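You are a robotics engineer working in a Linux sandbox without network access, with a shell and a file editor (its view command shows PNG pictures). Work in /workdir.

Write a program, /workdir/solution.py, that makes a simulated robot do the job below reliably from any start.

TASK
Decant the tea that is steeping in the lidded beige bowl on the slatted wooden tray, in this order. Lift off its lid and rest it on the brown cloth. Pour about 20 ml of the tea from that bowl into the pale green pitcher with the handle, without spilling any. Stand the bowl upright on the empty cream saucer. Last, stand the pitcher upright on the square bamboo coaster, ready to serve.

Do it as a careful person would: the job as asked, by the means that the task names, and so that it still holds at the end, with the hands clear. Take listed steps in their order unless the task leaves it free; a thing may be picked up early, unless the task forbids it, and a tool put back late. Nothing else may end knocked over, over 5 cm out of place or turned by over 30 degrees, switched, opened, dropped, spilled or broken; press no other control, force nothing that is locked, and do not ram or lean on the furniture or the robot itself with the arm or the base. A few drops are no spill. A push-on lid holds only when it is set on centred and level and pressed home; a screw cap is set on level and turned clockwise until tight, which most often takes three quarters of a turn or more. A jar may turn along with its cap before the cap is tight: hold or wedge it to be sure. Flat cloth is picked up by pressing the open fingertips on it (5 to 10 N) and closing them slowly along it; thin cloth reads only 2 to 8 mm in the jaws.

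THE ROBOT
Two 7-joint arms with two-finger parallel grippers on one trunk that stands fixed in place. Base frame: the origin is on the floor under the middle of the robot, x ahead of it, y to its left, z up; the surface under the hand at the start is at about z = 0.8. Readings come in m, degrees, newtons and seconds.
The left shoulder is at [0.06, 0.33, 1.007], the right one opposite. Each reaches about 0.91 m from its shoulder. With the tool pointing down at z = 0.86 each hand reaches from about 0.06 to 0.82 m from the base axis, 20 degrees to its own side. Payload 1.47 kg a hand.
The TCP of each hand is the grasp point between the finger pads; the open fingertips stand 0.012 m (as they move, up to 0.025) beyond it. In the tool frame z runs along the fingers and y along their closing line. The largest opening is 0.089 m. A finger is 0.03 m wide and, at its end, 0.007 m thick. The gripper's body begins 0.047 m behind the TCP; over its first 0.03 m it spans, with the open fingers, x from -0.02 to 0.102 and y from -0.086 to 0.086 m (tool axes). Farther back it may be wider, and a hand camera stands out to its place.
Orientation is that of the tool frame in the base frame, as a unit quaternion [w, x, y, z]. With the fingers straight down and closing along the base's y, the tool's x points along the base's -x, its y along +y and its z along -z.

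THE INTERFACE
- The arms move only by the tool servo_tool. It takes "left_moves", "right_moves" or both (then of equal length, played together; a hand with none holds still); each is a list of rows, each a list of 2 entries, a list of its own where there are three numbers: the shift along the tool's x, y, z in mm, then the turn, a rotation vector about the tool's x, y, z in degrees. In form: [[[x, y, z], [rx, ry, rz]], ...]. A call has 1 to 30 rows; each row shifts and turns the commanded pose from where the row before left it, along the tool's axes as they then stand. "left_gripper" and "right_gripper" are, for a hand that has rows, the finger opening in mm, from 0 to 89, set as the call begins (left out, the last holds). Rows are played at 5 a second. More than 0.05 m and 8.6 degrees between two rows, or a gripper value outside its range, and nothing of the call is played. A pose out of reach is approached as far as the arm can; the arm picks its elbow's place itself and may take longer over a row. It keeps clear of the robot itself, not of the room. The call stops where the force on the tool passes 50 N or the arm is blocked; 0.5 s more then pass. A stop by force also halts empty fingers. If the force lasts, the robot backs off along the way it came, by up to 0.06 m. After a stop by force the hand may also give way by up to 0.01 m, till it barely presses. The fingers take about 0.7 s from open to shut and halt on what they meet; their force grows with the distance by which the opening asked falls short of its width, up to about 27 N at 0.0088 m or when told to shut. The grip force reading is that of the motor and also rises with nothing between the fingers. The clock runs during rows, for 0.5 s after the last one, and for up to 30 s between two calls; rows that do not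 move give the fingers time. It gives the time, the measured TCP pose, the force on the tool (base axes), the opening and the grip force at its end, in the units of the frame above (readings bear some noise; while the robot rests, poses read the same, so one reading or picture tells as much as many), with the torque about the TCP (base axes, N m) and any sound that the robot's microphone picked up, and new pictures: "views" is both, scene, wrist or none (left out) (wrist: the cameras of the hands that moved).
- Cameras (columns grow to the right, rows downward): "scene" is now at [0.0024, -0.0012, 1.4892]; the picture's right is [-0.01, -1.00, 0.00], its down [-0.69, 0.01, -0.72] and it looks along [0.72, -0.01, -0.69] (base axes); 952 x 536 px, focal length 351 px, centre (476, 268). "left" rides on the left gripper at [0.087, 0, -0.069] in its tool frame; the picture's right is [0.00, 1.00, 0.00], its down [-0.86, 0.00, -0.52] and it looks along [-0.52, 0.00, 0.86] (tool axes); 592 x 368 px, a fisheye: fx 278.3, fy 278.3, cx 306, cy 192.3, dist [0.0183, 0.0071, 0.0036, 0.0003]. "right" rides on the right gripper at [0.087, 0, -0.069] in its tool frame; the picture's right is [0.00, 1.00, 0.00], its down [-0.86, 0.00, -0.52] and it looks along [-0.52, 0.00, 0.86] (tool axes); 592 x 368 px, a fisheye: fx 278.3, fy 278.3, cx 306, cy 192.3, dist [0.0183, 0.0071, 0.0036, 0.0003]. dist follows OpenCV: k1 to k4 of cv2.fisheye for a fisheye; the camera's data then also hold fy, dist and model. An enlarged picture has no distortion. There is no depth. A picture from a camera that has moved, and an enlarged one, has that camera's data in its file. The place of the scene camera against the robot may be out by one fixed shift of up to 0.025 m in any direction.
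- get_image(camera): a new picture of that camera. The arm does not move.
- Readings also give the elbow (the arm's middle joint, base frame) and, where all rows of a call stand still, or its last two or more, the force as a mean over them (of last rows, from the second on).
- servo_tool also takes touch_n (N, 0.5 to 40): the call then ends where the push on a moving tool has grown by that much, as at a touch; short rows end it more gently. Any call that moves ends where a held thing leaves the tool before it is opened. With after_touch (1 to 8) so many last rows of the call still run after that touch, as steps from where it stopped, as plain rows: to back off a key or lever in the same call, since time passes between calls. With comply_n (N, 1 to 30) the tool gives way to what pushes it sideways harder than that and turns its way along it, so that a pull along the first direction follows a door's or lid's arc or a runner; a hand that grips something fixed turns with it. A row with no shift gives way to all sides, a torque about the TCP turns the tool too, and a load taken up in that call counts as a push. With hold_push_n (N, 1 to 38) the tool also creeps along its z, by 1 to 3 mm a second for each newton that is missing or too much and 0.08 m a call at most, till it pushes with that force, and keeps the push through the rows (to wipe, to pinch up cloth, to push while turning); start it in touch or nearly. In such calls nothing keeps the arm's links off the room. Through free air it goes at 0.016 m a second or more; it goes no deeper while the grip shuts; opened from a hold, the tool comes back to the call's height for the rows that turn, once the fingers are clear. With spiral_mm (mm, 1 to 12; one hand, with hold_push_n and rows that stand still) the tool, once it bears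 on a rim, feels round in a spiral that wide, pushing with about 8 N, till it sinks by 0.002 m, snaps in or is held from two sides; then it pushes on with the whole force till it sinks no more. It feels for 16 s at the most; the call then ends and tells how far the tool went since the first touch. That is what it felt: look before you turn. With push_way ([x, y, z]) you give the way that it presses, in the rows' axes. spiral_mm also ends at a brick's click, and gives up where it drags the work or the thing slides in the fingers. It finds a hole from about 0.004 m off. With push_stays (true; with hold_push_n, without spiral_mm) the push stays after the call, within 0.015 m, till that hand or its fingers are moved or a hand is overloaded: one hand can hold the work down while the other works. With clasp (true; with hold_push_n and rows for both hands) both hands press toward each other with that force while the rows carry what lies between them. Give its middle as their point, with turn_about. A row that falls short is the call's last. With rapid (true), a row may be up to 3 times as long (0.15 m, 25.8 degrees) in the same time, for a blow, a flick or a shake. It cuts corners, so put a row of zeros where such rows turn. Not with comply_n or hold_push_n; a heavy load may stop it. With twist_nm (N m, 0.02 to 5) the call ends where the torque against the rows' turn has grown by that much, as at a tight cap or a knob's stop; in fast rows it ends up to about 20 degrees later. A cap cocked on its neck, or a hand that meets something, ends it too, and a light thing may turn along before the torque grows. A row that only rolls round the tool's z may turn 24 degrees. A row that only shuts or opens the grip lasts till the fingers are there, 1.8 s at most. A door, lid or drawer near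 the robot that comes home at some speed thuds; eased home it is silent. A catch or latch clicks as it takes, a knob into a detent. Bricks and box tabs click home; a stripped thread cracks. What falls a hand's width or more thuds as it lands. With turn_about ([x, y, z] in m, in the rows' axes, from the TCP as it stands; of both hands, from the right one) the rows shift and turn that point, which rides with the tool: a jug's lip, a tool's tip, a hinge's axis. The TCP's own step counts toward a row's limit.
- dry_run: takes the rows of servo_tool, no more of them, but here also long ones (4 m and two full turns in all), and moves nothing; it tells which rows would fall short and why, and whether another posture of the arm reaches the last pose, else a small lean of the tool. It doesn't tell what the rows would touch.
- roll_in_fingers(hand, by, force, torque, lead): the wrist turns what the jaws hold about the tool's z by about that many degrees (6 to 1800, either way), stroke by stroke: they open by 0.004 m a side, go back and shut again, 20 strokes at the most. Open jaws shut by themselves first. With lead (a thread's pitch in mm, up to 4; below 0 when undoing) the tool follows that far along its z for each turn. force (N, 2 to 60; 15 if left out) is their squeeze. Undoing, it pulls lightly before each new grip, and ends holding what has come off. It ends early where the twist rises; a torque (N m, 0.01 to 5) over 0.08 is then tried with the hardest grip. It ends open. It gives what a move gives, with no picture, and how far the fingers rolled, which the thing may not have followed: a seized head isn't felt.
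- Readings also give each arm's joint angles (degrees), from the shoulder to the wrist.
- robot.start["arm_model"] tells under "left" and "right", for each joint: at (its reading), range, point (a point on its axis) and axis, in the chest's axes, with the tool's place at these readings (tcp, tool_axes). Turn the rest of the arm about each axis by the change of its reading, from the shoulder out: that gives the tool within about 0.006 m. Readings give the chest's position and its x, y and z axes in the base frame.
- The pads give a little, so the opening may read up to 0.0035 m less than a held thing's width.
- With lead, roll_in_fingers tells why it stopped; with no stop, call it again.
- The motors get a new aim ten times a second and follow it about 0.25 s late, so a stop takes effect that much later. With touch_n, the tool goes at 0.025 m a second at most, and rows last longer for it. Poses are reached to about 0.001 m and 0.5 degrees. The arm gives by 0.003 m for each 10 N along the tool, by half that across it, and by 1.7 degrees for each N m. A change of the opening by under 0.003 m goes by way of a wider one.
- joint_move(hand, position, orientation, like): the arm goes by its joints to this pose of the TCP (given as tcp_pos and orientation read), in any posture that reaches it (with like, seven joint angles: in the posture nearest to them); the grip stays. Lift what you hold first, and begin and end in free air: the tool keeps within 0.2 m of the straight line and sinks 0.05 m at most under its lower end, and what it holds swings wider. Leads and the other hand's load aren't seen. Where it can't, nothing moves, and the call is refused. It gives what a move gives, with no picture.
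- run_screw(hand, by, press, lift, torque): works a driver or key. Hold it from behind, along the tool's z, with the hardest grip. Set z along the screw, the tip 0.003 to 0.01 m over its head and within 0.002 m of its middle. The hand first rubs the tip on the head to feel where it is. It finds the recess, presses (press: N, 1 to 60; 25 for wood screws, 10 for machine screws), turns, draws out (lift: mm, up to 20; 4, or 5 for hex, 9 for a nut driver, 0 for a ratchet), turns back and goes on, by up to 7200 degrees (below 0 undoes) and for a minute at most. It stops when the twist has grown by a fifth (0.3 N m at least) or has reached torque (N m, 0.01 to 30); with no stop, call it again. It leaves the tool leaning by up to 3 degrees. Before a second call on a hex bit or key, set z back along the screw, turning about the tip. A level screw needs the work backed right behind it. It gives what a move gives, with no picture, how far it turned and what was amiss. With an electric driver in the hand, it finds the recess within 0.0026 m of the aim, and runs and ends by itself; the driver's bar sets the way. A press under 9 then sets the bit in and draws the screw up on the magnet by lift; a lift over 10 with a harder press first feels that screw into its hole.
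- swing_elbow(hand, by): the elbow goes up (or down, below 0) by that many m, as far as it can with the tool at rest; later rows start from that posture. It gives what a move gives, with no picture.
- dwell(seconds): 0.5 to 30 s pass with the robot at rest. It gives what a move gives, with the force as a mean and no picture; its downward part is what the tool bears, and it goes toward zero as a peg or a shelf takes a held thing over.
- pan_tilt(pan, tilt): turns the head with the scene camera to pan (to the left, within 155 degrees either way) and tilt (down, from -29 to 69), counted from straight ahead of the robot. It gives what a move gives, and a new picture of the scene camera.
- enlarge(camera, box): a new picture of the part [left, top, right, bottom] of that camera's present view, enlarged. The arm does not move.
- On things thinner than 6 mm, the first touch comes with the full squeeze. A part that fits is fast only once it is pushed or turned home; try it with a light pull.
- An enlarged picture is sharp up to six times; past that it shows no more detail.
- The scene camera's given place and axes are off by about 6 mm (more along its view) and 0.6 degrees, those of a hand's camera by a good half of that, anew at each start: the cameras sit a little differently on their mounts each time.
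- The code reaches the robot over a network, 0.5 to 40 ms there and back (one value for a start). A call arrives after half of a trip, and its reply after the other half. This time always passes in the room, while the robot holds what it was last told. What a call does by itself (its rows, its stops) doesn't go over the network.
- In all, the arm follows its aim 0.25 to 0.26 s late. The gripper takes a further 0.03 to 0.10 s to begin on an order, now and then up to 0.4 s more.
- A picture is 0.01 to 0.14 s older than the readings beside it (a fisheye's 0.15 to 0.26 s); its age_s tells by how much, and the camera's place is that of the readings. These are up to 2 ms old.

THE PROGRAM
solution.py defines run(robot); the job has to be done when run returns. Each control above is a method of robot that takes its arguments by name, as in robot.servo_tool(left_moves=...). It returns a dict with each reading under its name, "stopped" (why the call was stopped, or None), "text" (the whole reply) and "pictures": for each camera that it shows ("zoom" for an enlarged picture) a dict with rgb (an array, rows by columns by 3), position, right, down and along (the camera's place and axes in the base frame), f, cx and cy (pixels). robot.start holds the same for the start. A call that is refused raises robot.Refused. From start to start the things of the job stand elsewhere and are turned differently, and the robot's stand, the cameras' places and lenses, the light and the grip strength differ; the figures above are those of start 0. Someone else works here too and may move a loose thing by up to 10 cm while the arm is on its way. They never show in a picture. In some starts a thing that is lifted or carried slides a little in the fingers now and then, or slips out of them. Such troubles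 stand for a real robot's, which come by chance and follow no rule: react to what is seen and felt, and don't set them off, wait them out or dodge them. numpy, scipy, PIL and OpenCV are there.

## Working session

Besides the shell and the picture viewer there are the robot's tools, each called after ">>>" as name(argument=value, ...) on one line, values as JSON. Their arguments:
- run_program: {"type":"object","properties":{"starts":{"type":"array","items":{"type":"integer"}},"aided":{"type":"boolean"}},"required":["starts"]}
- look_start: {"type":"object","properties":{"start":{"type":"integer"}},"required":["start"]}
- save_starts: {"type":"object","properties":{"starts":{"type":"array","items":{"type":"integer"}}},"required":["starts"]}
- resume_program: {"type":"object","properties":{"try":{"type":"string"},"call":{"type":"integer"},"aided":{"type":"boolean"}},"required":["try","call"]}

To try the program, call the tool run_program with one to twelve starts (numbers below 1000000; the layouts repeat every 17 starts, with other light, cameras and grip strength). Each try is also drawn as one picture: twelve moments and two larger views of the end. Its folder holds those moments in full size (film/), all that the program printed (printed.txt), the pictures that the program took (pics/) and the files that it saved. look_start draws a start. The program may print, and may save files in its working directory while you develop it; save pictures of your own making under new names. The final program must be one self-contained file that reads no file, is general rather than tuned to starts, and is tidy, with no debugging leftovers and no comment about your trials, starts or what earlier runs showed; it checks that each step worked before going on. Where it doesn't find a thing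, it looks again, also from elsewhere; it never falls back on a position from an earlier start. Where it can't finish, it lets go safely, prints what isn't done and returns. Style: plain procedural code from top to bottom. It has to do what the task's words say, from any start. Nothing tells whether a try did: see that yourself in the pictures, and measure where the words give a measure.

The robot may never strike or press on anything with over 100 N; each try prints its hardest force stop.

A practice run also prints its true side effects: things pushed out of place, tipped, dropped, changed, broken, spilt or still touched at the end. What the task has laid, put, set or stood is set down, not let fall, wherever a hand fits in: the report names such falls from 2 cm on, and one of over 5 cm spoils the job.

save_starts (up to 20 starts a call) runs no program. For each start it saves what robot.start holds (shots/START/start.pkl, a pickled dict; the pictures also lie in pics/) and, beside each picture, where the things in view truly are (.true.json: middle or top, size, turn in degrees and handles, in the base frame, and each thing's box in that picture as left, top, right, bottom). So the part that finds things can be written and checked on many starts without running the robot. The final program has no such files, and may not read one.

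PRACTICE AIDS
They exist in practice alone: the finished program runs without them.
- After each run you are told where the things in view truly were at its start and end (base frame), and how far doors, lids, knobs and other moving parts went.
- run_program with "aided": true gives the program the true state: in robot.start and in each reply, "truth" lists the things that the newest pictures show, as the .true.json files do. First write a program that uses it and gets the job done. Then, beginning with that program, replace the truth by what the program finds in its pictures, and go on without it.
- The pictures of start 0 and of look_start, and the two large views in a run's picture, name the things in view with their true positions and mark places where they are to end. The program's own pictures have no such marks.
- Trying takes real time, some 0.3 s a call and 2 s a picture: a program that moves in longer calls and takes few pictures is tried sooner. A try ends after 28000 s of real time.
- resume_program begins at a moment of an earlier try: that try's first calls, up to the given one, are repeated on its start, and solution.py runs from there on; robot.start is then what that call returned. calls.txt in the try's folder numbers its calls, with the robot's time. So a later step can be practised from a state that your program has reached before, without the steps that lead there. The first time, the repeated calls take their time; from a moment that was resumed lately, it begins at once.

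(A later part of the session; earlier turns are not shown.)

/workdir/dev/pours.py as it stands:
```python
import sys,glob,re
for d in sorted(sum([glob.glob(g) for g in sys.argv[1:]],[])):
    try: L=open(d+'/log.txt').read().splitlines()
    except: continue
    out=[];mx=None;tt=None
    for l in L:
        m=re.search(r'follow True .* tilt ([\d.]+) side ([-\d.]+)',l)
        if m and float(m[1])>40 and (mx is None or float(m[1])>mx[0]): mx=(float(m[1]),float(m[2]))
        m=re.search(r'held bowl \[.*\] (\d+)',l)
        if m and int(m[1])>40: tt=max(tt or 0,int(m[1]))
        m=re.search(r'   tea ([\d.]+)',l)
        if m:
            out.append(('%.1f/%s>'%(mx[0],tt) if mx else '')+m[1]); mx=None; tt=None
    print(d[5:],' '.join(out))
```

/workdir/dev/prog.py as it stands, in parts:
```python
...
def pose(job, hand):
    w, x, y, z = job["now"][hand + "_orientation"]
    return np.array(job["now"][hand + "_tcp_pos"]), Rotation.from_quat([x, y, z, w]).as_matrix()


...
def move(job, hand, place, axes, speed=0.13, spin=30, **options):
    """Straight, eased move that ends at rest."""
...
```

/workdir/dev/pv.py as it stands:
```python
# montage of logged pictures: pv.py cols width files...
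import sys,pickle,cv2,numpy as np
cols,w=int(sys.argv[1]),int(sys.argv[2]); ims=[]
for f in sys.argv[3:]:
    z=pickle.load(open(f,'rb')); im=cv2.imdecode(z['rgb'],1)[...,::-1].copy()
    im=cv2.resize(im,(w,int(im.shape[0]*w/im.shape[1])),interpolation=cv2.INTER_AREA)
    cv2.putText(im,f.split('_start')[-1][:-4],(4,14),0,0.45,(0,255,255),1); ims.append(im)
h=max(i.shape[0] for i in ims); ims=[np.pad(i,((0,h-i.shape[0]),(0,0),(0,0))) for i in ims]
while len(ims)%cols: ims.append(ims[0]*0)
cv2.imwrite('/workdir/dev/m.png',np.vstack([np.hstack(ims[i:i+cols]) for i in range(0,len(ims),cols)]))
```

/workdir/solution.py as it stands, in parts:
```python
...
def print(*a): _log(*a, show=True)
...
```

>>> run_program(starts=[68,43,46,54,55,56], aided=true)

```text
start 68: the program ran to its end; ended at 190 s after 98 calls; force stops 0; side effects: none; picture: runs/039_start68/film.png
truly, at the start (base frame, m): gaiwan lid middle [0.674, -0.177, 0.909], turned -90.0 degrees; tea cloth middle [0.563, 0.282, 0.803]; gaiwan bowl middle [0.674, -0.177, 0.878], turned -90.0 degrees; tea pitcher middle [0.37, -0.004, 0.837], turned 112.0 degrees; gaiwan saucer middle [0.756, -0.153, 0.857], turned -90.0 degrees; bamboo coaster middle [0.407, -0.232, 0.804], turned 33.0 degrees; tea cup middle [0.61, -0.005, 0.866], turned -90.0 degrees; third tassel lock tip middle [0.536, -0.176, 0.842], turned to 0.1 degrees (shut -80.0, open 80.0); second tassel lock tip middle [0.537, -0.169, 0.843], turned to 0.1 degrees (shut -80.0, open 80.0); first tassel lock tip middle [0.535, -0.161, 0.841], turned to 1.1 degrees (shut -80.0, open 80.0); fourth tassel lock tip middle [0.538, -0.184, 0.842], turned to 0.0 degrees (shut -80.0, open 80.0); fifth tassel lock tip middle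 [0.538, -0.191, 0.84], turned to 0.0 degrees (shut -80.0, open 80.0); third tassel lock middle [0.568, -0.182, 0.858], turned to -0.1 degrees (shut -80.0, open 80.0); second tassel lock middle [0.569, -0.178, 0.858], turned to -0.1 degrees (shut -80.0, open 80.0); fifth tassel lock middle [0.568, -0.191, 0.857], turned to -0.1 degrees (shut -80.0, open 80.0); first tassel lock middle [0.569, -0.173, 0.857], turned to -0.1 degrees (shut -80.0, open 80.0)
truly, at the end (base frame, m): gaiwan lid middle [0.564, 0.286, 0.816], turned -53.0 degrees; tea cloth middle [0.563, 0.282, 0.803]; gaiwan bowl middle [0.754, -0.151, 0.882], turned -97.0 degrees; tea pitcher middle [0.405, -0.216, 0.841], turned 103.0 degrees; gaiwan saucer middle [0.756, -0.152, 0.857], turned -90.0 degrees; bamboo coaster middle [0.407, -0.232, 0.804], turned 33.0 degrees; fifth tassel lock middle [0.568, -0.191, 0.857], turned to -0.3 degrees (shut -80.0, open 80.0); fourth tassel lock middle [0.568, -0.187, 0.858], turned to -0.3 degrees (shut -80.0, open 80.0); third tassel lock middle [0.568, -0.182, 0.858], turned to -0.3 degrees (shut -80.0, open 80.0); tea scale tare button middle [0.502, 0.515, 0.819], slid to -0.0 (shut 0.0, open 0.002); second tassel lock middle [0.569, -0.178, 0.858], turned to -0.3 degrees (shut -80.0, open 80.0); tassel middle [0.595, -0.189, 0.858], turned to 0.1 degrees (shut -70.0, open 70.0); first tassel lock middle [0.569, -0.173, 0.857], turned to -0.2 degrees (shut -80.0, open 80.0); fifth tassel lock tip middle [0.538, -0.191, 0.841], turned to -0.0 degrees (shut -80.0, open 80.0); fourth tassel lock tip middle [0.538, -0.184, 0.842], turned to -0.0 degrees (shut -80.0, open 80.0); tea spoon middle [0.56, 0.43, 0.807], turned -4.0 degrees
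truly, parts that move: third tassel lock tip turns from -80 (shut) to 80 (open) degrees: 0.1 at the start, 0.1 to 0.2 on the way, 0.2 at the end; second tassel lock tip turns from -80 (shut) to 80 (open) degrees: 0.1 at the start, 0.1 to 0.2 on the way, 0.2 at the end; first tassel lock tip turns from -80 (shut) to 80 (open) degrees: 1.1 at the start, 1.1 to 1.2 on the way, 1.2 at the end; fourth tassel lock tip turns from -80 (shut) to 80 (open) degrees: 0 at the start, 0 to 0 on the way, -0 at the end; fifth tassel lock tip turns from -80 (shut) to 80 (open) degrees: 0 at the start, 0 to 0 on the way, -0 at the end; third tassel lock turns from -80 (shut) to 80 (open) degrees: -0.1 at the start, -0.3 to -0.1 on the way, -0.3 at the end; second tassel lock turns from -80 (shut) to 80 (open) degrees: -0.1 at the start, -0.3 to -0.1 on the way, -0.3 at the end; fifth tassel lock turns from -80 (shut) to 80 (open) degrees: -0.1 at the start, -0.3 to -0.1 on the way, -0.3 at the end
118 Poured 21 ml.
190 The tea is decanted and ready to serve.

start 43: the program ran to its end; ended at 190 s after 100 calls; force stops 0; side effects: none; picture: runs/039_start43/film.png
truly, at the start (base frame, m): gaiwan lid middle [0.724, -0.226, 0.909], turned -90.0 degrees; tea cloth middle [0.613, 0.232, 0.803]; gaiwan bowl middle [0.724, -0.226, 0.878], turned -90.0 degrees; tea pitcher middle [0.424, -0.274, 0.837], turned 88.0 degrees; gaiwan saucer middle [0.806, -0.202, 0.857], turned -90.0 degrees; bamboo coaster middle [0.421, -0.574, 0.804], turned -130.0 degrees; tea cup middle [0.66, -0.055, 0.866], turned -90.0 degrees; first tassel lock tip middle [0.585, -0.211, 0.841], turned to 1.1 degrees (shut -80.0, open 80.0); second tassel lock tip middle [0.587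, -0.219, 0.843], turned to 0.1 degrees (shut -80.0, open 80.0); third tassel lock tip middle [0.586, -0.226, 0.842], turned to 0.1 degrees (shut -80.0, open 80.0); fourth tassel lock tip middle [0.589, -0.233, 0.842], turned to 0.0 degrees (shut -80.0, open 80.0); first tassel lock middle [0.619, -0.223, 0.857], turned to -0.1 degrees (shut -80.0, open 80.0); fifth tassel lock tip middle [0.588, -0.241, 0.84], turned to 0.0 degrees (shut -80.0, open 80.0); second tassel lock middle [0.619, -0.227, 0.858], turned to -0.1 degrees (shut -80.0, open 80.0); third tassel lock middle [0.618, -0.232, 0.858], turned to -0.1 degrees (shut -80.0, open 80.0); tea cup middle [0.685, -0.161, 0.866], turned -90.0 degrees
truly, at the end (base frame, m): gaiwan lid middle [0.612, 0.235, 0.816], turned -55.0 degrees; tea cloth middle [0.613, 0.232, 0.803]; gaiwan bowl middle [0.808, -0.17, 0.882], turned -98.0 degrees; tea pitcher middle [0.428, -0.559, 0.841], turned 67.0 degrees; gaiwan saucer middle [0.807, -0.172, 0.857], turned -91.0 degrees; bamboo coaster middle [0.421, -0.574, 0.804], turned -131.0 degrees; fifth tassel lock middle [0.618, -0.241, 0.857], turned to -0.4 degrees (shut -80.0, open 80.0); fourth tassel lock middle [0.618, -0.237, 0.858], turned to -0.4 degrees (shut -80.0, open 80.0); third tassel lock middle [0.618, -0.232, 0.858], turned to -0.4 degrees (shut -80.0, open 80.0); tea scale tare button middle [0.552, 0.465, 0.819], slid to -0.0 (shut 0.0, open 0.002); second tassel lock middle [0.619, -0.227, 0.858], turned to -0.4 degrees (shut -80.0, open 80.0); fifth tassel lock tip middle [0.588, -0.241, 0.841], turned to -0.0 degrees (shut -80.0, open 80.0); fourth tassel lock tip middle [0.588, -0.233, 0.842], turned to -0.0 degrees (shut -80.0, open 80.0);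 first tassel lock middle [0.619, -0.223, 0.857], turned to -0.4 degrees (shut -80.0, open 80.0); third tassel lock tip middle [0.586, -0.226, 0.842], turned to 0.2 degrees (shut -80.0, open 80.0); tassel middle [0.645, -0.239, 0.858], turned to 0.2 degrees (shut -70.0, open 70.0)
truly, parts that move: first tassel lock tip turns from -80 (shut) to 80 (open) degrees: 1.1 at the start, 1.1 to 1.2 on the way, 1.2 at the end; second tassel lock tip turns from -80 (shut) to 80 (open) degrees: 0.1 at the start, 0.1 to 0.2 on the way, 0.2 at the end; third tassel lock tip turns from -80 (shut) to 80 (open) degrees: 0.1 at the start, 0.1 to 0.2 on the way, 0.2 at the end; fourth tassel lock tip turns from -80 (shut) to 80 (open) degrees: 0 at the start, 0 to 0 on the way, -0 at the end; first tassel lock turns from -80 (shut) to 80 (open) degrees: -0.1 at the start, -0.4 to -0.1 on the way, -0.4 at the end; fifth tassel lock tip turns from -80 (shut) to 80 (open) degrees: 0 at the start, 0 to 0 on the way, -0 at the end; second tassel lock turns from -80 (shut) to 80 (open) degrees: -0.1 at the start, -0.4 to -0.1 on the way, -0.4 at the end; third tassel lock turns from -80 (shut) to 80 (open) degrees: -0.1 at the start, -0.4 to -0.1 on the way, -0.4 at the end
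75 MOVED saucer [0.806, -0.202, 0.857] [0.807, -0.172, 0.857] 0
116 Poured 19 ml.
190 The tea is decanted and ready to serve.

start 46: the program ran to its end; ended at 191 s after 98 calls; force stops 0; side effects: none; picture: runs/039_start46/film.png
truly, at the start (base frame, m): gaiwan lid middle [0.674, -0.227, 0.909], turned -90.0 degrees; tea cloth middle [0.563, 0.232, 0.803]; gaiwan bowl middle [0.674, -0.227, 0.878], turned -90.0 degrees; tea pitcher middle [0.315, 0.162, 0.837], turned -42.0 degrees; gaiwan saucer middle [0.756, -0.203, 0.857], turned -90.0 degrees; bamboo coaster middle [0.441, -0.324, 0.804], turned 161.0 degrees; tea cup middle [0.61, -0.055, 0.866], turned -90.0 degrees; green leaf middle [0.681, -0.023, 0.851], turned -90.0 degrees; first tassel lock tip middle [0.535, -0.211, 0.841], turned to 1.1 degrees (shut -80.0, open 80.0); tea cup middle [0.635, -0.162, 0.866], turned -90.0 degrees; green leaf middle [0.711, -0.014, 0.851], turned -90.0 degrees; second tassel lock tip middle [0.537, -0.219, 0.843], turned to 0.1 degrees (shut -80.0, open 80.0); third tassel lock tip middle [0.536, -0.226, 0.842], turned to 0.1 degrees (shut -80.0, open 80.0); first tassel lock middle [0.569, -0.223, 0.857], turned to -0.1 degrees (shut -80.0, open 80.0); tea leaf dish middle [0.707, -0.08, 0.864], turned -90.0 degrees; second tassel lock middle [0.569, -0.228, 0.858], turned to -0.1 degrees (shut -80.0, open 80.0)
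truly, at the end (base frame, m): gaiwan lid middle [0.563, 0.234, 0.816], turned -52.0 degrees; tea cloth middle [0.563, 0.232, 0.803]; gaiwan bowl middle [0.758, -0.204, 0.882], turned -98.0 degrees; tea pitcher middle [0.442, -0.339, 0.841], turned -83.0 degrees; gaiwan saucer middle [0.756, -0.203, 0.857], turned -90.0 degrees; bamboo coaster middle [0.441, -0.324, 0.804], turned 161.0 degrees; fifth tassel lock middle [0.568, -0.241, 0.857], turned to -0.4 degrees (shut -80.0, open 80.0); fourth tassel lock middle [0.568, -0.237, 0.858], turned to -0.4 degrees (shut -80.0, open 80.0); third tassel lock middle [0.568, -0.232, 0.858], turned to -0.4 degrees (shut -80.0, open 80.0); second tassel lock middle [0.569, -0.228, 0.858], turned to -0.4 degrees (shut -80.0, open 80.0); tassel middle [0.595, -0.239, 0.858], turned to 0.2 degrees (shut -70.0, open 70.0); first tassel lock middle [0.569, -0.223, 0.857], turned to -0.3 degrees (shut -80.0, open 80.0); fifth tassel lock tip middle [0.538, -0.241, 0.841], turned to -0.0 degrees (shut -80.0, open 80.0); fourth tassel lock tip middle [0.538, -0.234, 0.842], turned to -0.0 degrees (shut -80.0, open 80.0); tea scale tare button middle [0.502, 0.465, 0.819], slid to -0.0 (shut 0.0, open 0.002); third tassel lock tip middle [0.536, -0.226, 0.842], turned to 0.2 degrees (shut -80.0, open 80.0)
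truly, parts that move: first tassel lock tip turns from -80 (shut) to 80 (open) degrees: 1.1 at the start, 1.1 to 1.3 on the way, 1.3 at the end; second tassel lock tip turns from -80 (shut) to 80 (open) degrees: 0.1 at the start, 0.1 to 0.2 on the way, 0.2 at the end; third tassel lock tip turns from -80 (shut) to 80 (open) degrees: 0.1 at the start, 0.1 to 0.2 on the way, 0.2 at the end; first tassel lock turns from -80 (shut) to 80 (open) degrees: -0.1 at the start, -0.3 to -0.1 on the way, -0.3 at the end; second tassel lock turns from -80 (shut) to 80 (open) degrees: -0.1 at the start, -0.4 to -0.1 on the way, -0.4 at the end; tea scale tare button slides from 0 (shut) to 2 (open) mm: -0 at the start, -0 to -0 on the way, -0 at the end; fifth tassel lock turns from -80 (shut) to 80 (open) degrees: -0.1 at the start, -0.4 to -0.1 on the way, -0.4 at the end; fourth tassel lock turns from -80 (shut) to 80 (open) degrees: -0.1 at the start, -0.4 to -0.1 on the way, -0.4 at the end
115 Poured 22 ml.
191 The tea is decanted and ready to serve.

start 54: the program ran to its end; ended at 186 s after 98 calls; force stops 0; side effects: none; picture: runs/039_start54/film.png
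truly, at the start (base frame, m): gaiwan lid middle [0.674, -0.177, 0.909], turned -90.0 degrees; tea cloth middle [0.563, 0.282, 0.803]; gaiwan bowl middle [0.674, -0.177, 0.878], turned -90.0 degrees; tea pitcher middle [0.404, 0.03, 0.837], turned -91.0 degrees; gaiwan saucer middle [0.756, -0.153, 0.857], turned -90.0 degrees; bamboo coaster middle [0.469, -0.311, 0.804], turned -2.0 degrees; third tassel lock tip middle [0.536, -0.176, 0.842], turned to 0.1 degrees (shut -80.0, open 80.0); second tassel lock tip middle [0.537, -0.169, 0.843], turned to 0.1 degrees (shut -80.0, open 80.0); fourth tassel lock tip middle [0.538, -0.184, 0.842], turned to 0.0 degrees (shut -80.0, open 80.0); first tassel lock tip middle [0.535, -0.161, 0.841], turned to 1.1 degrees (shut -80.0, open 80.0); fifth tassel lock tip middle [0.538, -0.191, 0.84], turned to 0.0 degrees (shut -80.0, open 80.0); third tassel lock middle [0.568, -0.182, 0.858], turned to -0.1 degrees (shut -80.0, open 80.0); fourth tassel lock middle [0.568, -0.187, 0.858], turned to -0.1 degrees (shut -80.0, open 80.0); fifth tassel lock middle [0.568, -0.191, 0.857], turned to -0.1 degrees (shut -80.0, open 80.0); second tassel lock middle [0.569, -0.178, 0.858], turned to -0.1 degrees (shut -80.0, open 80.0); first tassel lock middle [0.569, -0.173, 0.857], turned to -0.1 degrees (shut -80.0, open 80.0)
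truly, at the end (base frame, m): gaiwan lid middle [0.563, 0.285, 0.816], turned -53.0 degrees; tea cloth middle [0.563, 0.282, 0.803]; gaiwan bowl middle [0.755, -0.154, 0.882], turned -94.0 degrees; tea pitcher middle [0.47, -0.326, 0.841], turned -88.0 degrees; gaiwan saucer middle [0.756, -0.153, 0.857], turned -90.0 degrees; bamboo coaster middle [0.469, -0.311, 0.804], turned -2.0 degrees; fifth tassel lock middle [0.568, -0.191, 0.857], turned to -0.4 degrees (shut -80.0, open 80.0); fourth tassel lock middle [0.568, -0.187, 0.858], turned to -0.4 degrees (shut -80.0, open 80.0); tea scale tare button middle [0.502, 0.515, 0.819], slid to -0.0 (shut 0.0, open 0.002); third tassel lock middle [0.568, -0.182, 0.858], turned to -0.4 degrees (shut -80.0, open 80.0); second tassel lock middle [0.569, -0.178, 0.858], turned to -0.4 degrees (shut -80.0, open 80.0); tassel middle [0.595, -0.189, 0.858], turned to 0.2 degrees (shut -70.0, open 70.0); first tassel lock middle [0.569, -0.173, 0.857], turned to -0.3 degrees (shut -80.0, open 80.0); fifth tassel lock tip middle [0.538, -0.191, 0.841], turned to -0.0 degrees (shut -80.0, open 80.0); tea spoon middle [0.56, 0.43, 0.807], turned -4.0 degrees; fourth tassel lock tip middle [0.538, -0.184, 0.842], turned to -0.0 degrees (shut -80.0, open 80.0)
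truly, parts that move: third tassel lock tip turns from -80 (shut) to 80 (open) degrees: 0.1 at the start, 0.1 to 0.2 on the way, 0.2 at the end; second tassel lock tip turns from -80 (shut) to 80 (open) degrees: 0.1 at the start, 0.1 to 0.2 on the way, 0.2 at the end; fourth tassel lock tip turns from -80 (shut) to 80 (open) degrees: 0 at the start, 0 to 0 on the way, -0 at the end; first tassel lock tip turns from -80 (shut) to 80 (open) degrees: 1.1 at the start, 1.1 to 1.3 on the way, 1.3 at the end; fifth tassel lock tip turns from -80 (shut) to 80 (open) degrees: 0 at the start, 0 to 0 on the way, -0 at the end; third tassel lock turns from -80 (shut) to 80 (open) degrees: -0.1 at the start, -0.4 to -0.1 on the way, -0.4 at the end; fourth tassel lock turns from -80 (shut) to 80 (open) degrees: -0.1 at the start, -0.4 to -0.1 on the way, -0.4 at the end; fifth tassel lock turns from -80 (shut) to 80 (open) degrees: -0.1 at the start, -0.4 to -0.1 on the way, -0.4 at the end
114 Poured 22 ml.
186 The tea is decanted and ready to serve.

start 55: the program ran to its end; ended at 190 s after 100 calls; force stops 0; side effects: none; picture: runs/039_start55/film.png
truly, at the start (base frame, m): gaiwan lid middle [0.674, -0.227, 0.909], turned -90.0 degrees; tea cloth middle [0.563, 0.232, 0.803]; gaiwan bowl middle [0.674, -0.227, 0.878], turned -90.0 degrees; tea pitcher middle [0.291, 0.133, 0.837], turned -107.0 degrees; gaiwan saucer middle [0.756, -0.203, 0.857], turned -90.0 degrees; bamboo coaster middle [0.426, -0.178, 0.804], turned 30.0 degrees; yellow paper sheet middle [0.585, -0.57, 0.8]; burgundy satin cord middle [0.592, -0.578, 0.802]
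truly, at the end (base frame, m): gaiwan lid middle [0.562, 0.237, 0.816], turned -55.0 degrees; tea cloth middle [0.563, 0.232, 0.803]; gaiwan bowl middle [0.756, -0.201, 0.882], turned -100.0 degrees; tea pitcher middle [0.435, -0.188, 0.841], turned -61.0 degrees; gaiwan saucer middle [0.756, -0.203, 0.857], turned -90.0 degrees; bamboo coaster middle [0.426, -0.178, 0.804], turned 30.0 degrees; fifth tassel lock middle [0.568, -0.241, 0.857], turned to -0.3 degrees (shut -80.0, open 80.0); fourth tassel lock middle [0.568, -0.237, 0.858], turned to -0.3 degrees (shut -80.0, open 80.0); third tassel lock middle [0.568, -0.232, 0.858], turned to -0.3 degrees (shut -80.0, open 80.0); second tassel lock middle [0.569, -0.228, 0.858], turned to -0.3 degrees (shut -80.0, open 80.0); tassel middle [0.595, -0.239, 0.858], turned to 0.2 degrees (shut -70.0, open 70.0); first tassel lock middle [0.569, -0.223, 0.857], turned to -0.3 degrees (shut -80.0, open 80.0); fifth tassel lock tip middle [0.538, -0.241, 0.841], turned to -0.0 degrees (shut -80.0, open 80.0); fourth tassel lock tip middle [0.538, -0.234, 0.842], turned to -0.0 degrees (shut -80.0, open 80.0); tea scale tare button middle [0.502, 0.465, 0.819], slid to -0.0 (shut 0.0, open 0.002); third tassel lock tip middle [0.536, -0.226, 0.842], turned to 0.2 degrees (shut -80.0, open 80.0)
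truly, parts that move: tea scale tare button slides from 0 (shut) to 2 (open) mm: -0 at the start, -0 to -0 on the way, -0 at the end; fifth tassel lock turns from -80 (shut) to 80 (open) degrees: -0.1 at the start, -0.3 to -0.1 on the way, -0.3 at the end; fourth tassel lock turns from -80 (shut) to 80 (open) degrees: -0.1 at the start, -0.3 to -0.1 on the way, -0.3 at the end; third tassel lock turns from -80 (shut) to 80 (open) degrees: -0.1 at the start, -0.3 to -0.1 on the way, -0.3 at the end; second tassel lock turns from -80 (shut) to 80 (open) degrees: -0.1 at the start, -0.3 to -0.1 on the way, -0.3 at the end; tassel turns from -70 (shut) to 70 (open) degrees: 0 at the start, 0 to 0.2 on the way, 0.2 at the end; first tassel lock turns from -80 (shut) to 80 (open) degrees: -0.1 at the start, -0.3 to -0.1 on the way, -0.3 at the end; fifth tassel lock tip turns from -80 (shut) to 80 (open) degrees: 0 at the start, 0 to 0 on the way, -0 at the end
117 Poured 21 ml.
190 The tea is decanted and ready to serve.

start 56: the program ran to its end; ended at 211 s after 112 calls; force stops 0; side effects: none; picture: runs/039_start56/film.png
truly, at the start (base frame, m): gaiwan lid middle [0.674, -0.176, 0.909], turned -90.0 degrees; tea cloth middle [0.563, 0.282, 0.803]; gaiwan bowl middle [0.674, -0.176, 0.878], turned -90.0 degrees; tea pitcher middle [0.458, -0.267, 0.837], turned 177.0 degrees; gaiwan saucer middle [0.756, -0.152, 0.857], turned -90.0 degrees; bamboo coaster middle [0.273, -0.329, 0.804], turned -156.0 degrees; tea cup middle [0.61, -0.005, 0.866], turned -90.0 degrees; first tassel lock tip middle [0.535, -0.161, 0.841], turned to 1.1 degrees (shut -80.0, open 80.0); second tassel lock tip middle [0.537, -0.169, 0.843], turned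 to 0.1 degrees (shut -80.0, open 80.0); third tassel lock tip middle [0.536, -0.176, 0.842], turned to 0.1 degrees (shut -80.0, open 80.0); tea cup middle [0.635, -0.111, 0.866], turned -90.0 degrees; first tassel lock middle [0.569, -0.173, 0.857], turned to -0.1 degrees (shut -80.0, open 80.0); second tassel lock middle [0.569, -0.177, 0.858], turned to -0.1 degrees (shut -80.0, open 80.0); green leaf middle [0.681, 0.027, 0.851], turned -90.0 degrees; third tassel lock middle [0.568, -0.182, 0.858], turned to -0.1 degrees (shut -80.0, open 80.0); fourth tassel lock tip middle [0.539, -0.183, 0.842], turned to 0.0 degrees (shut -80.0, open 80.0)
truly, at the end (base frame, m): gaiwan lid middle [0.565, 0.283, 0.816], turned -51.0 degrees; tea cloth middle [0.563, 0.282, 0.803]; gaiwan bowl middle [0.759, -0.121, 0.882], turned -93.0 degrees; tea pitcher middle [0.272, -0.317, 0.841], turned 98.0 degrees; gaiwan saucer middle [0.758, -0.122, 0.857], turned -91.0 degrees; bamboo coaster middle [0.273, -0.329, 0.804], turned -156.0 degrees; fifth tassel lock middle [0.568, -0.191, 0.857], turned to -0.4 degrees (shut -80.0, open 80.0); fourth tassel lock middle [0.568, -0.187, 0.858], turned to -0.4 degrees (shut -80.0, open 80.0); third tassel lock middle [0.568, -0.182, 0.858], turned to -0.4 degrees (shut -80.0, open 80.0); tea scale tare button middle [0.502, 0.515, 0.819], slid to -0.0 (shut 0.0, open 0.002); second tassel lock middle [0.569, -0.177, 0.858], turned to -0.4 degrees (shut -80.0, open 80.0); tassel middle [0.595, -0.189, 0.858], turned to 0.2 degrees (shut -70.0, open 70.0); first tassel lock middle [0.569, -0.173, 0.857], turned to -0.4 degrees (shut -80.0, open 80.0); fifth tassel lock tip middle [0.538, -0.191, 0.841], turned to -0.0 degrees (shut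 -80.0, open 80.0); fourth tassel lock tip middle [0.538, -0.183, 0.842], turned to -0.0 degrees (shut -80.0, open 80.0); tea spoon middle [0.56, 0.43, 0.807], turned -4.0 degrees
truly, parts that move: first tassel lock tip turns from -80 (shut) to 80 (open) degrees: 1.1 at the start, 1.1 to 1.3 on the way, 1.3 at the end; second tassel lock tip turns from -80 (shut) to 80 (open) degrees: 0.1 at the start, 0.1 to 0.2 on the way, 0.2 at the end; third tassel lock tip turns from -80 (shut) to 80 (open) degrees: 0.1 at the start, 0.1 to 0.2 on the way, 0.2 at the end; first tassel lock turns from -80 (shut) to 80 (open) degrees: -0.1 at the start, -0.4 to -0.1 on the way, -0.4 at the end; second tassel lock turns from -80 (shut) to 80 (open) degrees: -0.1 at the start, -0.4 to -0.1 on the way, -0.4 at the end; third tassel lock turns from -80 (shut) to 80 (open) degrees: -0.1 at the start, -0.4 to -0.1 on the way, -0.4 at the end; fourth tassel lock tip turns from -80 (shut) to 80 (open) degrees: 0 at the start, 0 to 0 on the way, -0 at the end; tea scale tare button slides from 0 (shut) to 2 (open) mm: -0 at the start, -0 to -0 on the way, -0 at the end
38 STOP rest_lid/lift_lid/shift stopped in row 8 (right hand): the held thing left the tool; the commanded pose is now the measured one
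38 rest_lid: the lid is not in the fingers
97 MOVED saucer [0.756, -0.152, 0.857] [0.758, -0.122, 0.857] 0
138 Poured 22 ml.
211 The tea is decanted and ready to serve.
```

```bash
cd /workdir; for r in 035_start67 038_start67 039_start68 039_start43 022_start43 039_start56 035_start56 039_start46 039_start54 039_start55; do echo $r; grep -E "find (cup|saucer)|lift_bowl/sight|lift_bowl/take r|MOVED" runs/$r/log.txt | head -6 | cut -c1-150; done
```

```text
035_start67
64.4    find cup [634.5, -110.8, 882.0] score 0.72 err None
64.4    find cup None score 0.35 err None
64.4    find saucer [756.1, -151.9, 861.0] score 0.80 err [0.1, 1.1]
70.5 pour_tea/lift_bowl/sight r [645.2, -252.2, 909.9] [-6.0, 26.0, -6.0, 110.0, 81.0, 69.0, -132.0] [-0.1, 0.2, -0.4] 0.0452 0.1  
70.5    picture 13 pour_tea/lift_bowl/sight/picture right
75.8 pour_tea/lift_bowl/take r [670.2, -187.8, 877.8] [-2.0, 32.0, -2.0, 106.0, 86.0, 62.0, -133.0] [0.0, -0.2, -0.2] 0.0885 0.1  
038_start67
62.2    find cup [633.2, -111.4, 882.0] score 0.74 err None
62.2    find cup None score 0.34 err None
62.2    find saucer [754.7, -152.5, 861.0] score 0.81 err [-1.3, 0.5]
68.4 pour_tea/lift_bowl/sight r [644.4, -253.2, 909.7] [-5.0, 26.0, -8.0, 110.0, 81.0, 70.0, -132.0] [0.3, 0.6, -0.2] 0.0452 0.0  
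68.4    picture 13 pour_tea/lift_bowl/sight/picture right
73.7 pour_tea/lift_bowl/take r [668.8, -187.9, 878.1] [0.0, 32.0, -4.0, 106.0, 87.0, 63.0, -133.0] [-0.4, 0.3, 0.2] 0.0889 0.0  
039_start68
64.1    find cup [634.6, -109.3, 882.0] score 0.72 err None
64.1    find cup None score 0.33 err None
64.1    find saucer [757.5, -150.8, 861.0] score 0.80 err [1.5, 2.2]
70.1 pour_tea/lift_bowl/sight r [648.1, -251.3, 911.8] [-5.0, 27.0, -8.0, 108.0, 80.0, 71.0, -131.0] [0.2, -0.5, -0.7] 0.0453 0.1  
70.1    picture 13 pour_tea/lift_bowl/sight/picture right
75.5 pour_tea/lift_bowl/take r [670.1, -189.1, 880.0] [-1.0, 33.0, -4.0, 104.0, 84.0, 64.0, -132.0] [0.2, -0.6, 0.9] 0.0889 0.0  
039_start43
63.8    find cup [685.0, -160.6, 882.0] score 0.71 err None
63.8    find cup None score 0.34 err None
63.8    find saucer [807.1, -200.9, 861.0] score 0.81 err [1.1, 1.1]
70.1 pour_tea/lift_bowl/sight r [697.6, -300.4, 909.3] [-26.0, 38.0, 13.0, 93.0, 67.0, 67.0, -125.0] [0.2, -0.4, -0.2] 0.0452 0.1  
70.1    picture 13 pour_tea/lift_bowl/sight/picture right
75.4 pour_tea/lift_bowl/take r [721.0, -236.9, 878.5] [-20.0, 42.0, 16.0, 91.0, 70.0, 59.0, -125.0] [0.6, 0.6, 0.8] 0.0887 0.1  
022_start43
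66.2    find cup [684.2, -160.9, 882.0] score 0.69 err None
66.2    find cup None score 0.35 err None
66.2    find saucer [806.3, -201.4, 861.0] score 0.80 err [0.3, 0.6]
72.8 pour_tea/lift_bowl/sight r [696.0, -302.6, 909.6] [-25.0, 37.0, 12.0, 94.0, 68.0, 67.0, -125.0] [0.5, -0.5, -0.4] 0.0452 0.1  
72.8    picture 13 pour_tea/lift_bowl/sight/picture right
78.1 pour_tea/lift_bowl/take r [719.4, -239.3, 879.1] [-19.0, 42.0, 14.0, 92.0, 71.0, 60.0, -126.0] [0.2, 0.4, 0.3] 0.0887 0.1  
039_start56
85.9    find cup [634.4, -111.5, 882.0] score 0.77 err None
85.9    find cup None score 0.39 err None
85.9    find saucer [756.1, -152.8, 861.0] score 0.81 err [0.1, -0.8]
91.9 pour_tea/lift_bowl/sight r [645.7, -252.2, 910.1] [-5.0, 26.0, -7.0, 110.0, 81.0, 69.0, -132.0] [0.3, 0.5, 0.5] 0.0451 0.0  
91.9    picture 15 pour_tea/lift_bowl/sight/picture right
97.2 pour_tea/lift_bowl/take r [669.9, -188.8, 879.7] [-1.0, 32.0, -3.0, 106.0, 86.0, 62.0, -133.0] [-0.7, -0.2, 0.2] 0.0888 0.0  
035_start56
65.3    find cup [635.0, -111.4, 882.0] score 0.70 err None
65.3    find cup None score 0.42 err None
65.3    find saucer [757.5, -152.9, 861.0] score 0.81 err [1.5, -0.9]
71.4 pour_tea/lift_bowl/sight r [645.4, -253.0, 909.8] [-5.0, 26.0, -8.0, 110.0, 81.0, 69.0, -132.0] [-0.2, 0.1, 0.8] 0.0454 0.0  
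71.4    picture 13 pour_tea/lift_bowl/sight/picture right
76.7 pour_tea/lift_bowl/take r [668.8, -189.6, 879.5] [-1.0, 32.0, -4.0, 106.0, 87.0, 63.0, -133.0] [0.1, -0.5, 0.1] 0.0883 0.0  
039_start46
62.2    find cup [634.7, -160.6, 882.0] score 0.72 err None
62.2    find cup None score 0.36 err None
62.2    find saucer [756.3, -201.9, 861.0] score 0.81 err [0.3, 1.1]
68.6 pour_tea/lift_bowl/sight r [645.6, -299.7, 910.3] [-9.0, 28.0, -9.0, 107.0, 78.0, 74.0, -132.0] [-0.2, 0.3, 0.8] 0.0453 0.2  
68.6    picture 13 pour_tea/lift_bowl/sight/picture right
73.9 pour_tea/lift_bowl/take r [670.9, -234.9, 878.3] [-4.0, 33.0, -5.0, 105.0, 83.0, 66.0, -133.0] [-0.2, 0.2, 0.0] 0.0892 0.0  
039_start54
63.0    find cup [633.2, -110.4, 882.0] score 0.74 err None
63.0    find cup None score 0.32 err None
63.0    find saucer [755.1, -152.1, 861.0] score 0.79 err [-0.9, 0.9]
69.0 pour_tea/lift_bowl/sight r [644.6, -250.4, 909.8] [-5.0, 26.0, -7.0, 110.0, 81.0, 69.0, -132.0] [-0.5, -0.7, -1.0] 0.045 0.2  
69.0    picture 13 pour_tea/lift_bowl/sight/picture right
74.2 pour_tea/lift_bowl/take r [670.9, -185.5, 878.8] [0.0, 32.0, -3.0, 106.0, 87.0, 62.0, -133.0] [0.0, 0.6, 0.1] 0.0883 0.0  
039_start55
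63.5    find cup [634.2, -160.9, 882.0] score 0.75 err None
63.5    find cup None score 0.32 err None
63.5    find saucer [756.2, -201.6, 861.0] score 0.81 err [0.2, 1.4]
69.6 pour_tea/lift_bowl/sight r [647.7, -301.1, 909.1] [-9.0, 29.0, -10.0, 105.0, 77.0, 76.0, -132.0] [-0.1, 0.0, -0.3] 0.0449 0.1  
69.6    picture 13 pour_tea/lift_bowl/sight/picture right
75.0 pour_tea/lift_bowl/take r [669.8, -238.5, 879.2] [-4.0, 33.0, -6.0, 103.0, 82.0, 69.0, -133.0] [0.0, 0.1, 0.7] 0.0887 0.0  
```

```bash
cd /workdir; sed -n 32,44p runs/039_start43/calls.txt | cut -c1-200; python dev/pv.py 2 592 runs/039_start43/1[234]_*.pkl runs/022_start43/13_*.pkl; grep -c . runs/039_start43/log.txt; grep -h "find saucer" runs/0[23]*/log.txt | awk '{print $NF, $(NF-1)}' | wc -l; for r in runs/03[25]* runs/022* runs/026*; do echo -n "$r "; grep "find saucer \[" $r/log.txt | awk '{printf "%s%s ", $4,$5}'; echo; done
```

```text
32 61.1 s servo_tool
33 62.3 s joint_move
34 63.8 s servo_tool
35 63.9 s get_image
36 68.2 s servo_tool
37 70.1 s servo_tool
38 70.1 s get_image
39 75.4 s servo_tool
40 76.7 s servo_tool
41 80.1 s servo_tool
42 80.1 s get_image
43 82.1 s servo_tool
44 86.4 s servo_tool
199
175
runs/032_start54 [755.2,-152.2, [755.7,-151.8, 
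runs/032_start61 [755.4,-202.4, [757.2,-199.3, [755.0,-202.5, [755.8,-201.5, 
runs/032_start62 [755.9,-151.5, [755.9,-151.6, 
runs/032_start63 [756.1,-202.4, [755.9,-201.7, 
runs/035_start55 [756.1,-202.1, [755.8,-201.2, 
runs/035_start56 [757.5,-152.9, [756.7,-151.6, 
runs/035_start61 [755.0,-202.4, [755.4,-201.8, 
runs/035_start62 [755.9,-152.0, [755.7,-151.4, 
runs/035_start67 [756.1,-151.9, [755.8,-151.8, [756.0,-151.7, [755.1,-152.3, [755.8,-151.7, 
runs/035_start68 [756.8,-151.6, [757.0,-151.7, 
runs/035_start69 [769.2,-154.9, [768.0,-153.3, 
runs/035_start70 [755.2,-152.2, [755.2,-151.9, 
runs/022_start43 [806.3,-201.4, [805.6,-201.6, 
runs/022_start46 [756.0,-202.3, [756.0,-201.3, 
runs/022_start47 [755.9,-102.7, [756.1,-102.3, 
runs/022_start52 [768.0,-154.2, [768.1,-153.4, 
runs/022_start54 [755.6,-152.1, [755.3,-151.7, 
runs/022_start55 
runs/022_start56 
runs/022_start57 [780.3,-52.8, [779.8,-52.3, 
runs/022_start58 [755.3,-151.8, [755.2,-152.3, 
runs/022_start59 [806.2,-202.6, [806.2,-201.7, 
runs/026_start54 [755.2,-152.4, [755.8,-151.8, 
runs/026_start55 [756.0,-201.7, [755.6,-201.7, 
runs/026_start56 [755.9,-152.4, [755.8,-152.5, 
runs/026_start60 [806.6,-202.2, [806.0,-201.7, 
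runs/026_start61 [755.0,-202.7, [755.4,-202.0, 
runs/026_start62 [756.0,-152.1, 
runs/026_start63 [756.8,-202.7, 
runs/026_start64 [755.3,-101.6, [755.7,-102.5, 
runs/026_start65 [755.6,-201.5, [755.4,-201.6, 
runs/026_start66 [757.5,-152.6, [756.9,-151.4, 
```

View /workdir/dev/m.png

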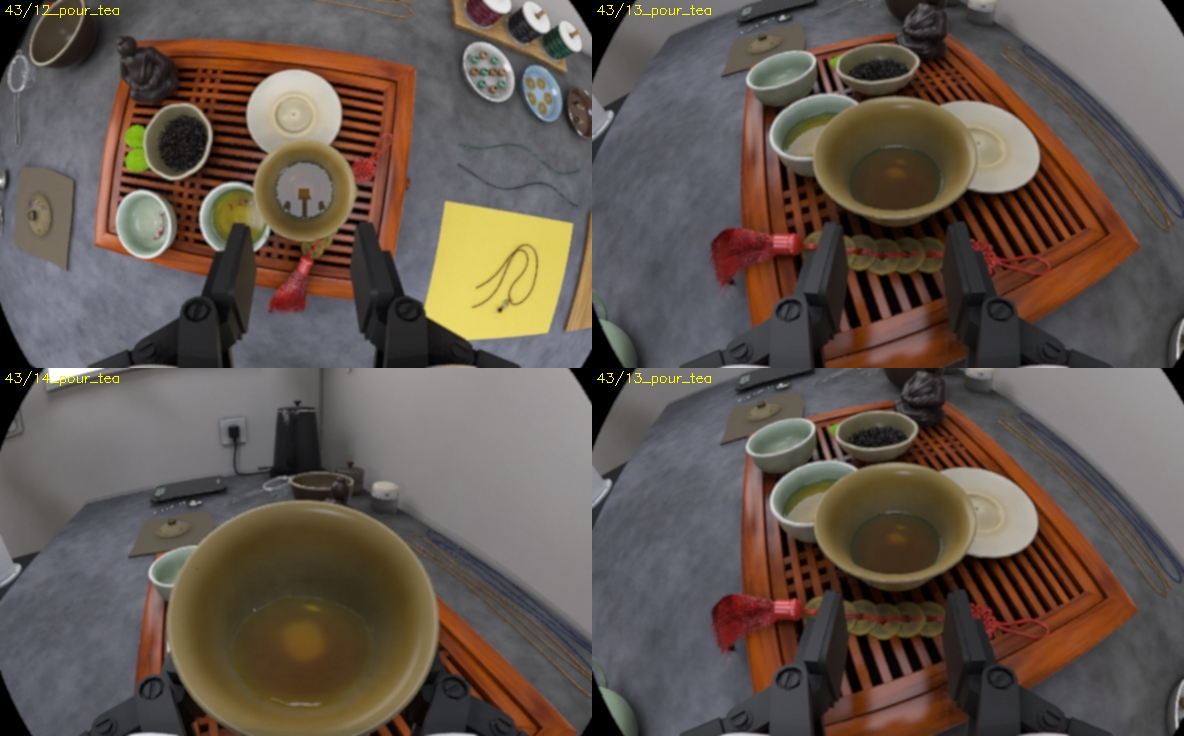

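```bash
cd /workdir; cat > dev/exp9.py <<'E'

def run(robot):
    job = {"robot": robot, "now": robot.start, "place": {}, "load": {"right": None, "left": None}}
    p0, R0 = pose(job, "right")
    for d in np.arange(0.0, 0.0751, 0.0075):
        move(job, "right", p0 + d * R0[:, 2], R0, speed=0.02, right_gripper=89)
        r = robot.get_image(camera="right")
        T = {t["name"]: t["centre"] for t in r["truth"]}
        print(round(d * 1000), job["now"]["clock"], job["now"]["right_tcp_pos"], T.get("gaiwan saucer"), T.get("gaiwan bowl"), job["now"]["right_force"])
E
cat dev/prog.py dev/exp9.py > solution.py
```

```text
(no output)
```

>>> resume_program(try="039_start43", call=38, aided=true)

```text
start 43: the program ran to its end; ended at 90 s after 22 calls; force stops 0; side effects: none; picture: runs/040_start43/film.png
truly, at the start (base frame, m): gaiwan lid middle [0.724, -0.226, 0.909], turned -90.0 degrees; tea cloth middle [0.613, 0.232, 0.803]; gaiwan bowl middle [0.724, -0.226, 0.878], turned -90.0 degrees; tea pitcher middle [0.424, -0.274, 0.837], turned 88.0 degrees; gaiwan saucer middle [0.806, -0.202, 0.857], turned -90.0 degrees; bamboo coaster middle [0.421, -0.574, 0.804], turned -130.0 degrees; tea cup middle [0.66, -0.055, 0.866], turned -90.0 degrees; first tassel lock tip middle [0.585, -0.211, 0.841], turned to 1.1 degrees (shut -80.0, open 80.0); second tassel lock tip middle [0.587, -0.219, 0.843], turned to 0.1 degrees (shut -80.0, open 80.0); third tassel lock tip middle [0.586, -0.226, 0.842], turned to 0.1 degrees (shut -80.0, open 80.0); fourth tassel lock tip middle [0.589, -0.233, 0.842], turned to 0.0 degrees (shut -80.0, open 80.0); first tassel lock middle [0.619, -0.223, 0.857], turned to -0.1 degrees (shut -80.0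, open 80.0); fifth tassel lock tip middle [0.588, -0.241, 0.84], turned to 0.0 degrees (shut -80.0, open 80.0); second tassel lock middle [0.619, -0.227, 0.858], turned to -0.1 degrees (shut -80.0, open 80.0); third tassel lock middle [0.618, -0.232, 0.858], turned to -0.1 degrees (shut -80.0, open 80.0); tea cup middle [0.685, -0.161, 0.866], turned -90.0 degrees
truly, at the end (base frame, m): gaiwan lid middle [0.612, 0.234, 0.816], turned -55.0 degrees; tea cloth middle [0.613, 0.232, 0.803]; gaiwan bowl middle [0.724, -0.227, 0.878], turned -90.0 degrees; tea pitcher middle [0.424, -0.274, 0.837], turned 88.0 degrees; gaiwan saucer middle [0.807, -0.172, 0.857], turned -91.0 degrees; bamboo coaster middle [0.421, -0.574, 0.804], turned -130.0 degrees; second charm coin middle [0.675, -0.252, 0.852], turned to -0.0 degrees (shut -25.0, open 25.0); first charm coin middle [0.663, -0.245, 0.852], turned to -0.0 degrees (shut -25.0, open 25.0); charm knot middle [0.756, -0.287, 0.852], turned to -0.0 degrees (shut -70.0, open 70.0); tassel middle [0.645, -0.239, 0.858], turned to 0.1 degrees (shut -70.0, open 70.0); tea cup middle [0.685, -0.161, 0.866], turned -90.0 degrees; drip pan middle [0.752, -0.166, 0.822], turned -90.0 degrees; slatted tray grid middle [0.751, -0.147, 0.846], turned -90.0 degrees; second tassel lock middle [0.619, -0.227, 0.858], turned to -0.2 degrees (shut -80.0, open 80.0); first tassel lock middle [0.619, -0.223, 0.857], turned to -0.2 degrees (shut -80.0, open 80.0); fourth tassel lock middle [0.618, -0.237, 0.858], turned to -0.2 degrees (shut -80.0, open 80.0)
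truly, parts that move: first tassel lock tip turns from -80 (shut) to 80 (open) degrees: 1.1 at the start, 1.1 to 1.1 on the way, 1.1 at the end; second tassel lock tip turns from -80 (shut) to 80 (open) degrees: 0.1 at the start, 0.1 to 0.1 on the way, 0.1 at the end; third tassel lock tip turns from -80 (shut) to 80 (open) degrees: 0.1 at the start, 0.1 to 0.1 on the way, 0.1 at the end; fourth tassel lock tip turns from -80 (shut) to 80 (open) degrees: 0 at the start, 0 to 0 on the way, 0 at the end; first tassel lock turns from -80 (shut) to 80 (open) degrees: -0.1 at the start, -0.2 to -0.1 on the way, -0.2 at the end; fifth tassel lock tip turns from -80 (shut) to 80 (open) degrees: 0 at the start, 0 to 0 on the way, 0 at the end; second tassel lock turns from -80 (shut) to 80 (open) degrees: -0.1 at the start, -0.2 to -0.1 on the way, -0.2 at the end; third tassel lock turns from -80 (shut) to 80 (open) degrees: -0.1 at the start, -0.2 to -0.1 on the way, -0.2 at the end
0 71.7 [0.6982, -0.3003, 0.909] [0.806, -0.202, 0.857] [0.724, -0.227, 0.878] [-0.4, -1.0, 0.3]
8 73.4 [0.6992, -0.2937, 0.9063] [0.806, -0.202, 0.857] [0.724, -0.227, 0.878] [0.0, 0.5, 0.4]
15 75.4 [0.7034, -0.2876, 0.9025] [0.807, -0.172, 0.857] [0.724, -0.227, 0.878] [0.4, -0.3, 0.4]
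22 77.1 [0.706, -0.2817, 0.8998] [0.807, -0.172, 0.857] [0.724, -0.227, 0.878] [-0.2, 0.6, -0.1]
30 78.9 [0.7069, -0.2746, 0.8969] [0.807, -0.172, 0.857] [0.724, -0.227, 0.878] [0.0, -0.5, 0.0]
38 80.6 [0.7108, -0.268, 0.8934] [0.807, -0.172, 0.857] [0.724, -0.227, 0.878] [-0.5, -0.2, 0.9]
45 82.4 [0.7118, -0.2604, 0.8894] [0.807, -0.172, 0.857] [0.724, -0.227, 0.878] [-0.2, 0.1, -0.5]
52 84.1 [0.7149, -0.2556, 0.8884] [0.807, -0.172, 0.857] [0.724, -0.227, 0.878] [0.4, -0.8, -0.5]
60 86.1 [0.7167, -0.2484, 0.8833] [0.807, -0.172, 0.857] [0.724, -0.227, 0.878] [0.3, 0.6, -1.0]
68 87.8 [0.7193, -0.2429, 0.882] [0.807, -0.172, 0.857] [0.724, -0.227, 0.878] [0.2, -0.8, -0.5]
75 89.8 [0.7223, -0.2357, 0.8788] [0.807, -0.172, 0.857] [0.724, -0.227, 0.878] [0.7, -0.6, 0.5]
```

```bash
cd /workdir; python dev/pours.py 'runs/039*'; for r in runs/039*; do echo $r; grep -E "follow" $r/log.txt | awk '{printf "%s/%s/%s ", $8,$10,$12}'; echo; grep -E "held bowl" $r/log.txt | awk '{printf "%s%s%s ", $4,$5,$6}' | tr -d '[]' | sed 's/\.0//g' | tr ' ' '\n' | uniq | tr '\n' ' '; echo; grep -E "pour_tea|stand_bowl" $r/log.txt | grep " r \[" | sed -E 's/.*\] ([0-9.]+) ([0-9.]+) .*/\1/' | uniq | tr '\n' ' '; echo; done
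```

```text
039_start43 34.25 52.4/53>15.25
039_start46 35.25 52.2/53>13.0
039_start54 34.0 53.3/55>12.25
039_start55 35.75 51.4/52>14.75
039_start56 35.25 51.8/53>13.5
039_start68 34.75 53.0/55>13.75
runs/039_start43
22.5/0.9/-21.7 1.1/-0.3/-21.6 34.9/-0.2/-23.5 42.1/0.9/-26.5 44.1/1.5/-26.2 47.0/-0.6/-23.8 52.4/-0.9/-23.3 1.6/0.3/-22.3 36.8/-0.7/-22.4 36.1/-0.7/-22.1 1.7/0.6/-21.8 
4,0,10 5,0,10 4,0,10 5,0,10 4,0,10 3,0,10 4,0,10 4,0,11 4,0,10 4,-1,10 
0.0452 0.0887 0.0745 0.0775 0.0843 
runs/039_start46
18.5/0.8/-18.3 0.5/0.4/-18.4 32.3/0.6/-18.5 36.8/0.6/-18.0 43.2/0.5/-17.9 48.6/0.0/-17.4 52.2/-0.2/-17.6 1.0/0.3/-18.4 34.8/-0.3/-18.5 6.0/0.7/-17.9 
3,0,8 3,0,7 4,0,8 3,1,7 3,0,8 3,0,7 3,0,8 3,0,7 3,0,8 3,1,8 3,1,7 3,0,7 3,0,8 3,1,7 3,0,8 
0.0453 0.0892 0.0746 0.0776 0.0849 
runs/039_start54
20.2/0.6/-19.6 0.3/0.1/-19.8 32.0/-0.0/-19.4 36.4/-0.9/-20.3 44.1/-0.7/-20.1 49.9/-0.9/-20.0 53.3/-1.2/-19.3 1.6/0.1/-19.7 35.4/-0.3/-19.7 4.2/0.5/-19.4 
3,0,9 2,0,9 3,0,9 2,0,8 3,0,8 3,0,9 3,0,8 3,0,9 2,0,9 3,0,8 3,0,9 4,0,9 
0.045 0.0883 0.0749 0.0781 0.0855 
runs/039_start55
16.2/0.2/-15.5 0.7/-0.4/-15.3 30.0/0.1/-15.4 30.5/0.3/-15.3 34.5/-0.4/-15.1 42.5/-0.8/-14.8 49.6/-0.6/-14.8 51.4/-0.7/-14.7 0.9/-0.1/-15.2 33.1/-0.9/-15.9 8.7/-0.1/-14.9 
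4,0,11 3,1,10 3,0,10 4,0,10 3,0,10 3,1,10 4,0,10 3,0,10 4,0,10 3,0,10 4,0,9 4,0,10 4,-1,10 4,0,10 3,0,11 4,0,11 
0.0449 0.0887 0.0744 0.0776 0.0856 
runs/039_start56
21.5/0.4/-20.7 0.2/0.0/-20.7 34.6/0.6/-22.7 39.7/-0.2/-24.3 41.8/-1.1/-22.4 49.1/-1.1/-22.0 51.8/-1.3/-21.5 1.6/0.0/-20.6 35.2/-1.1/-20.9 35.1/-1.0/-20.5 3.2/0.4/-20.2 
3,0,12 3,1,11 4,0,11 3,0,12 3,0,11 3,0,12 3,0,11 3,0,12 3,1,11 4,0,11 3,0,12 
0.0451 0.0888 0.0748 0.0751 0.075 0.0789 0.085 
runs/039_start68
23.3/0.5/-22.6 0.8/0.0/-22.2 34.2/0.7/-22.1 38.7/0.0/-21.8 41.7/-1.5/-21.3 49.4/-2.0/-21.7 53.0/-1.8/-21.7 1.7/0.0/-22.0 37.2/0.7/-21.8 2.1/0.5/-21.5 
3,0,12 4,0,13 3,0,12 4,0,13 3,0,12 4,0,12 4,0,13 4,0,12 3,0,13 4,0,13 4,0,12 3,0,12 4,0,12 4,0,13 4,0,12 
0.0453 0.0889 0.0748 0.0745 0.0783 0.0854 
```

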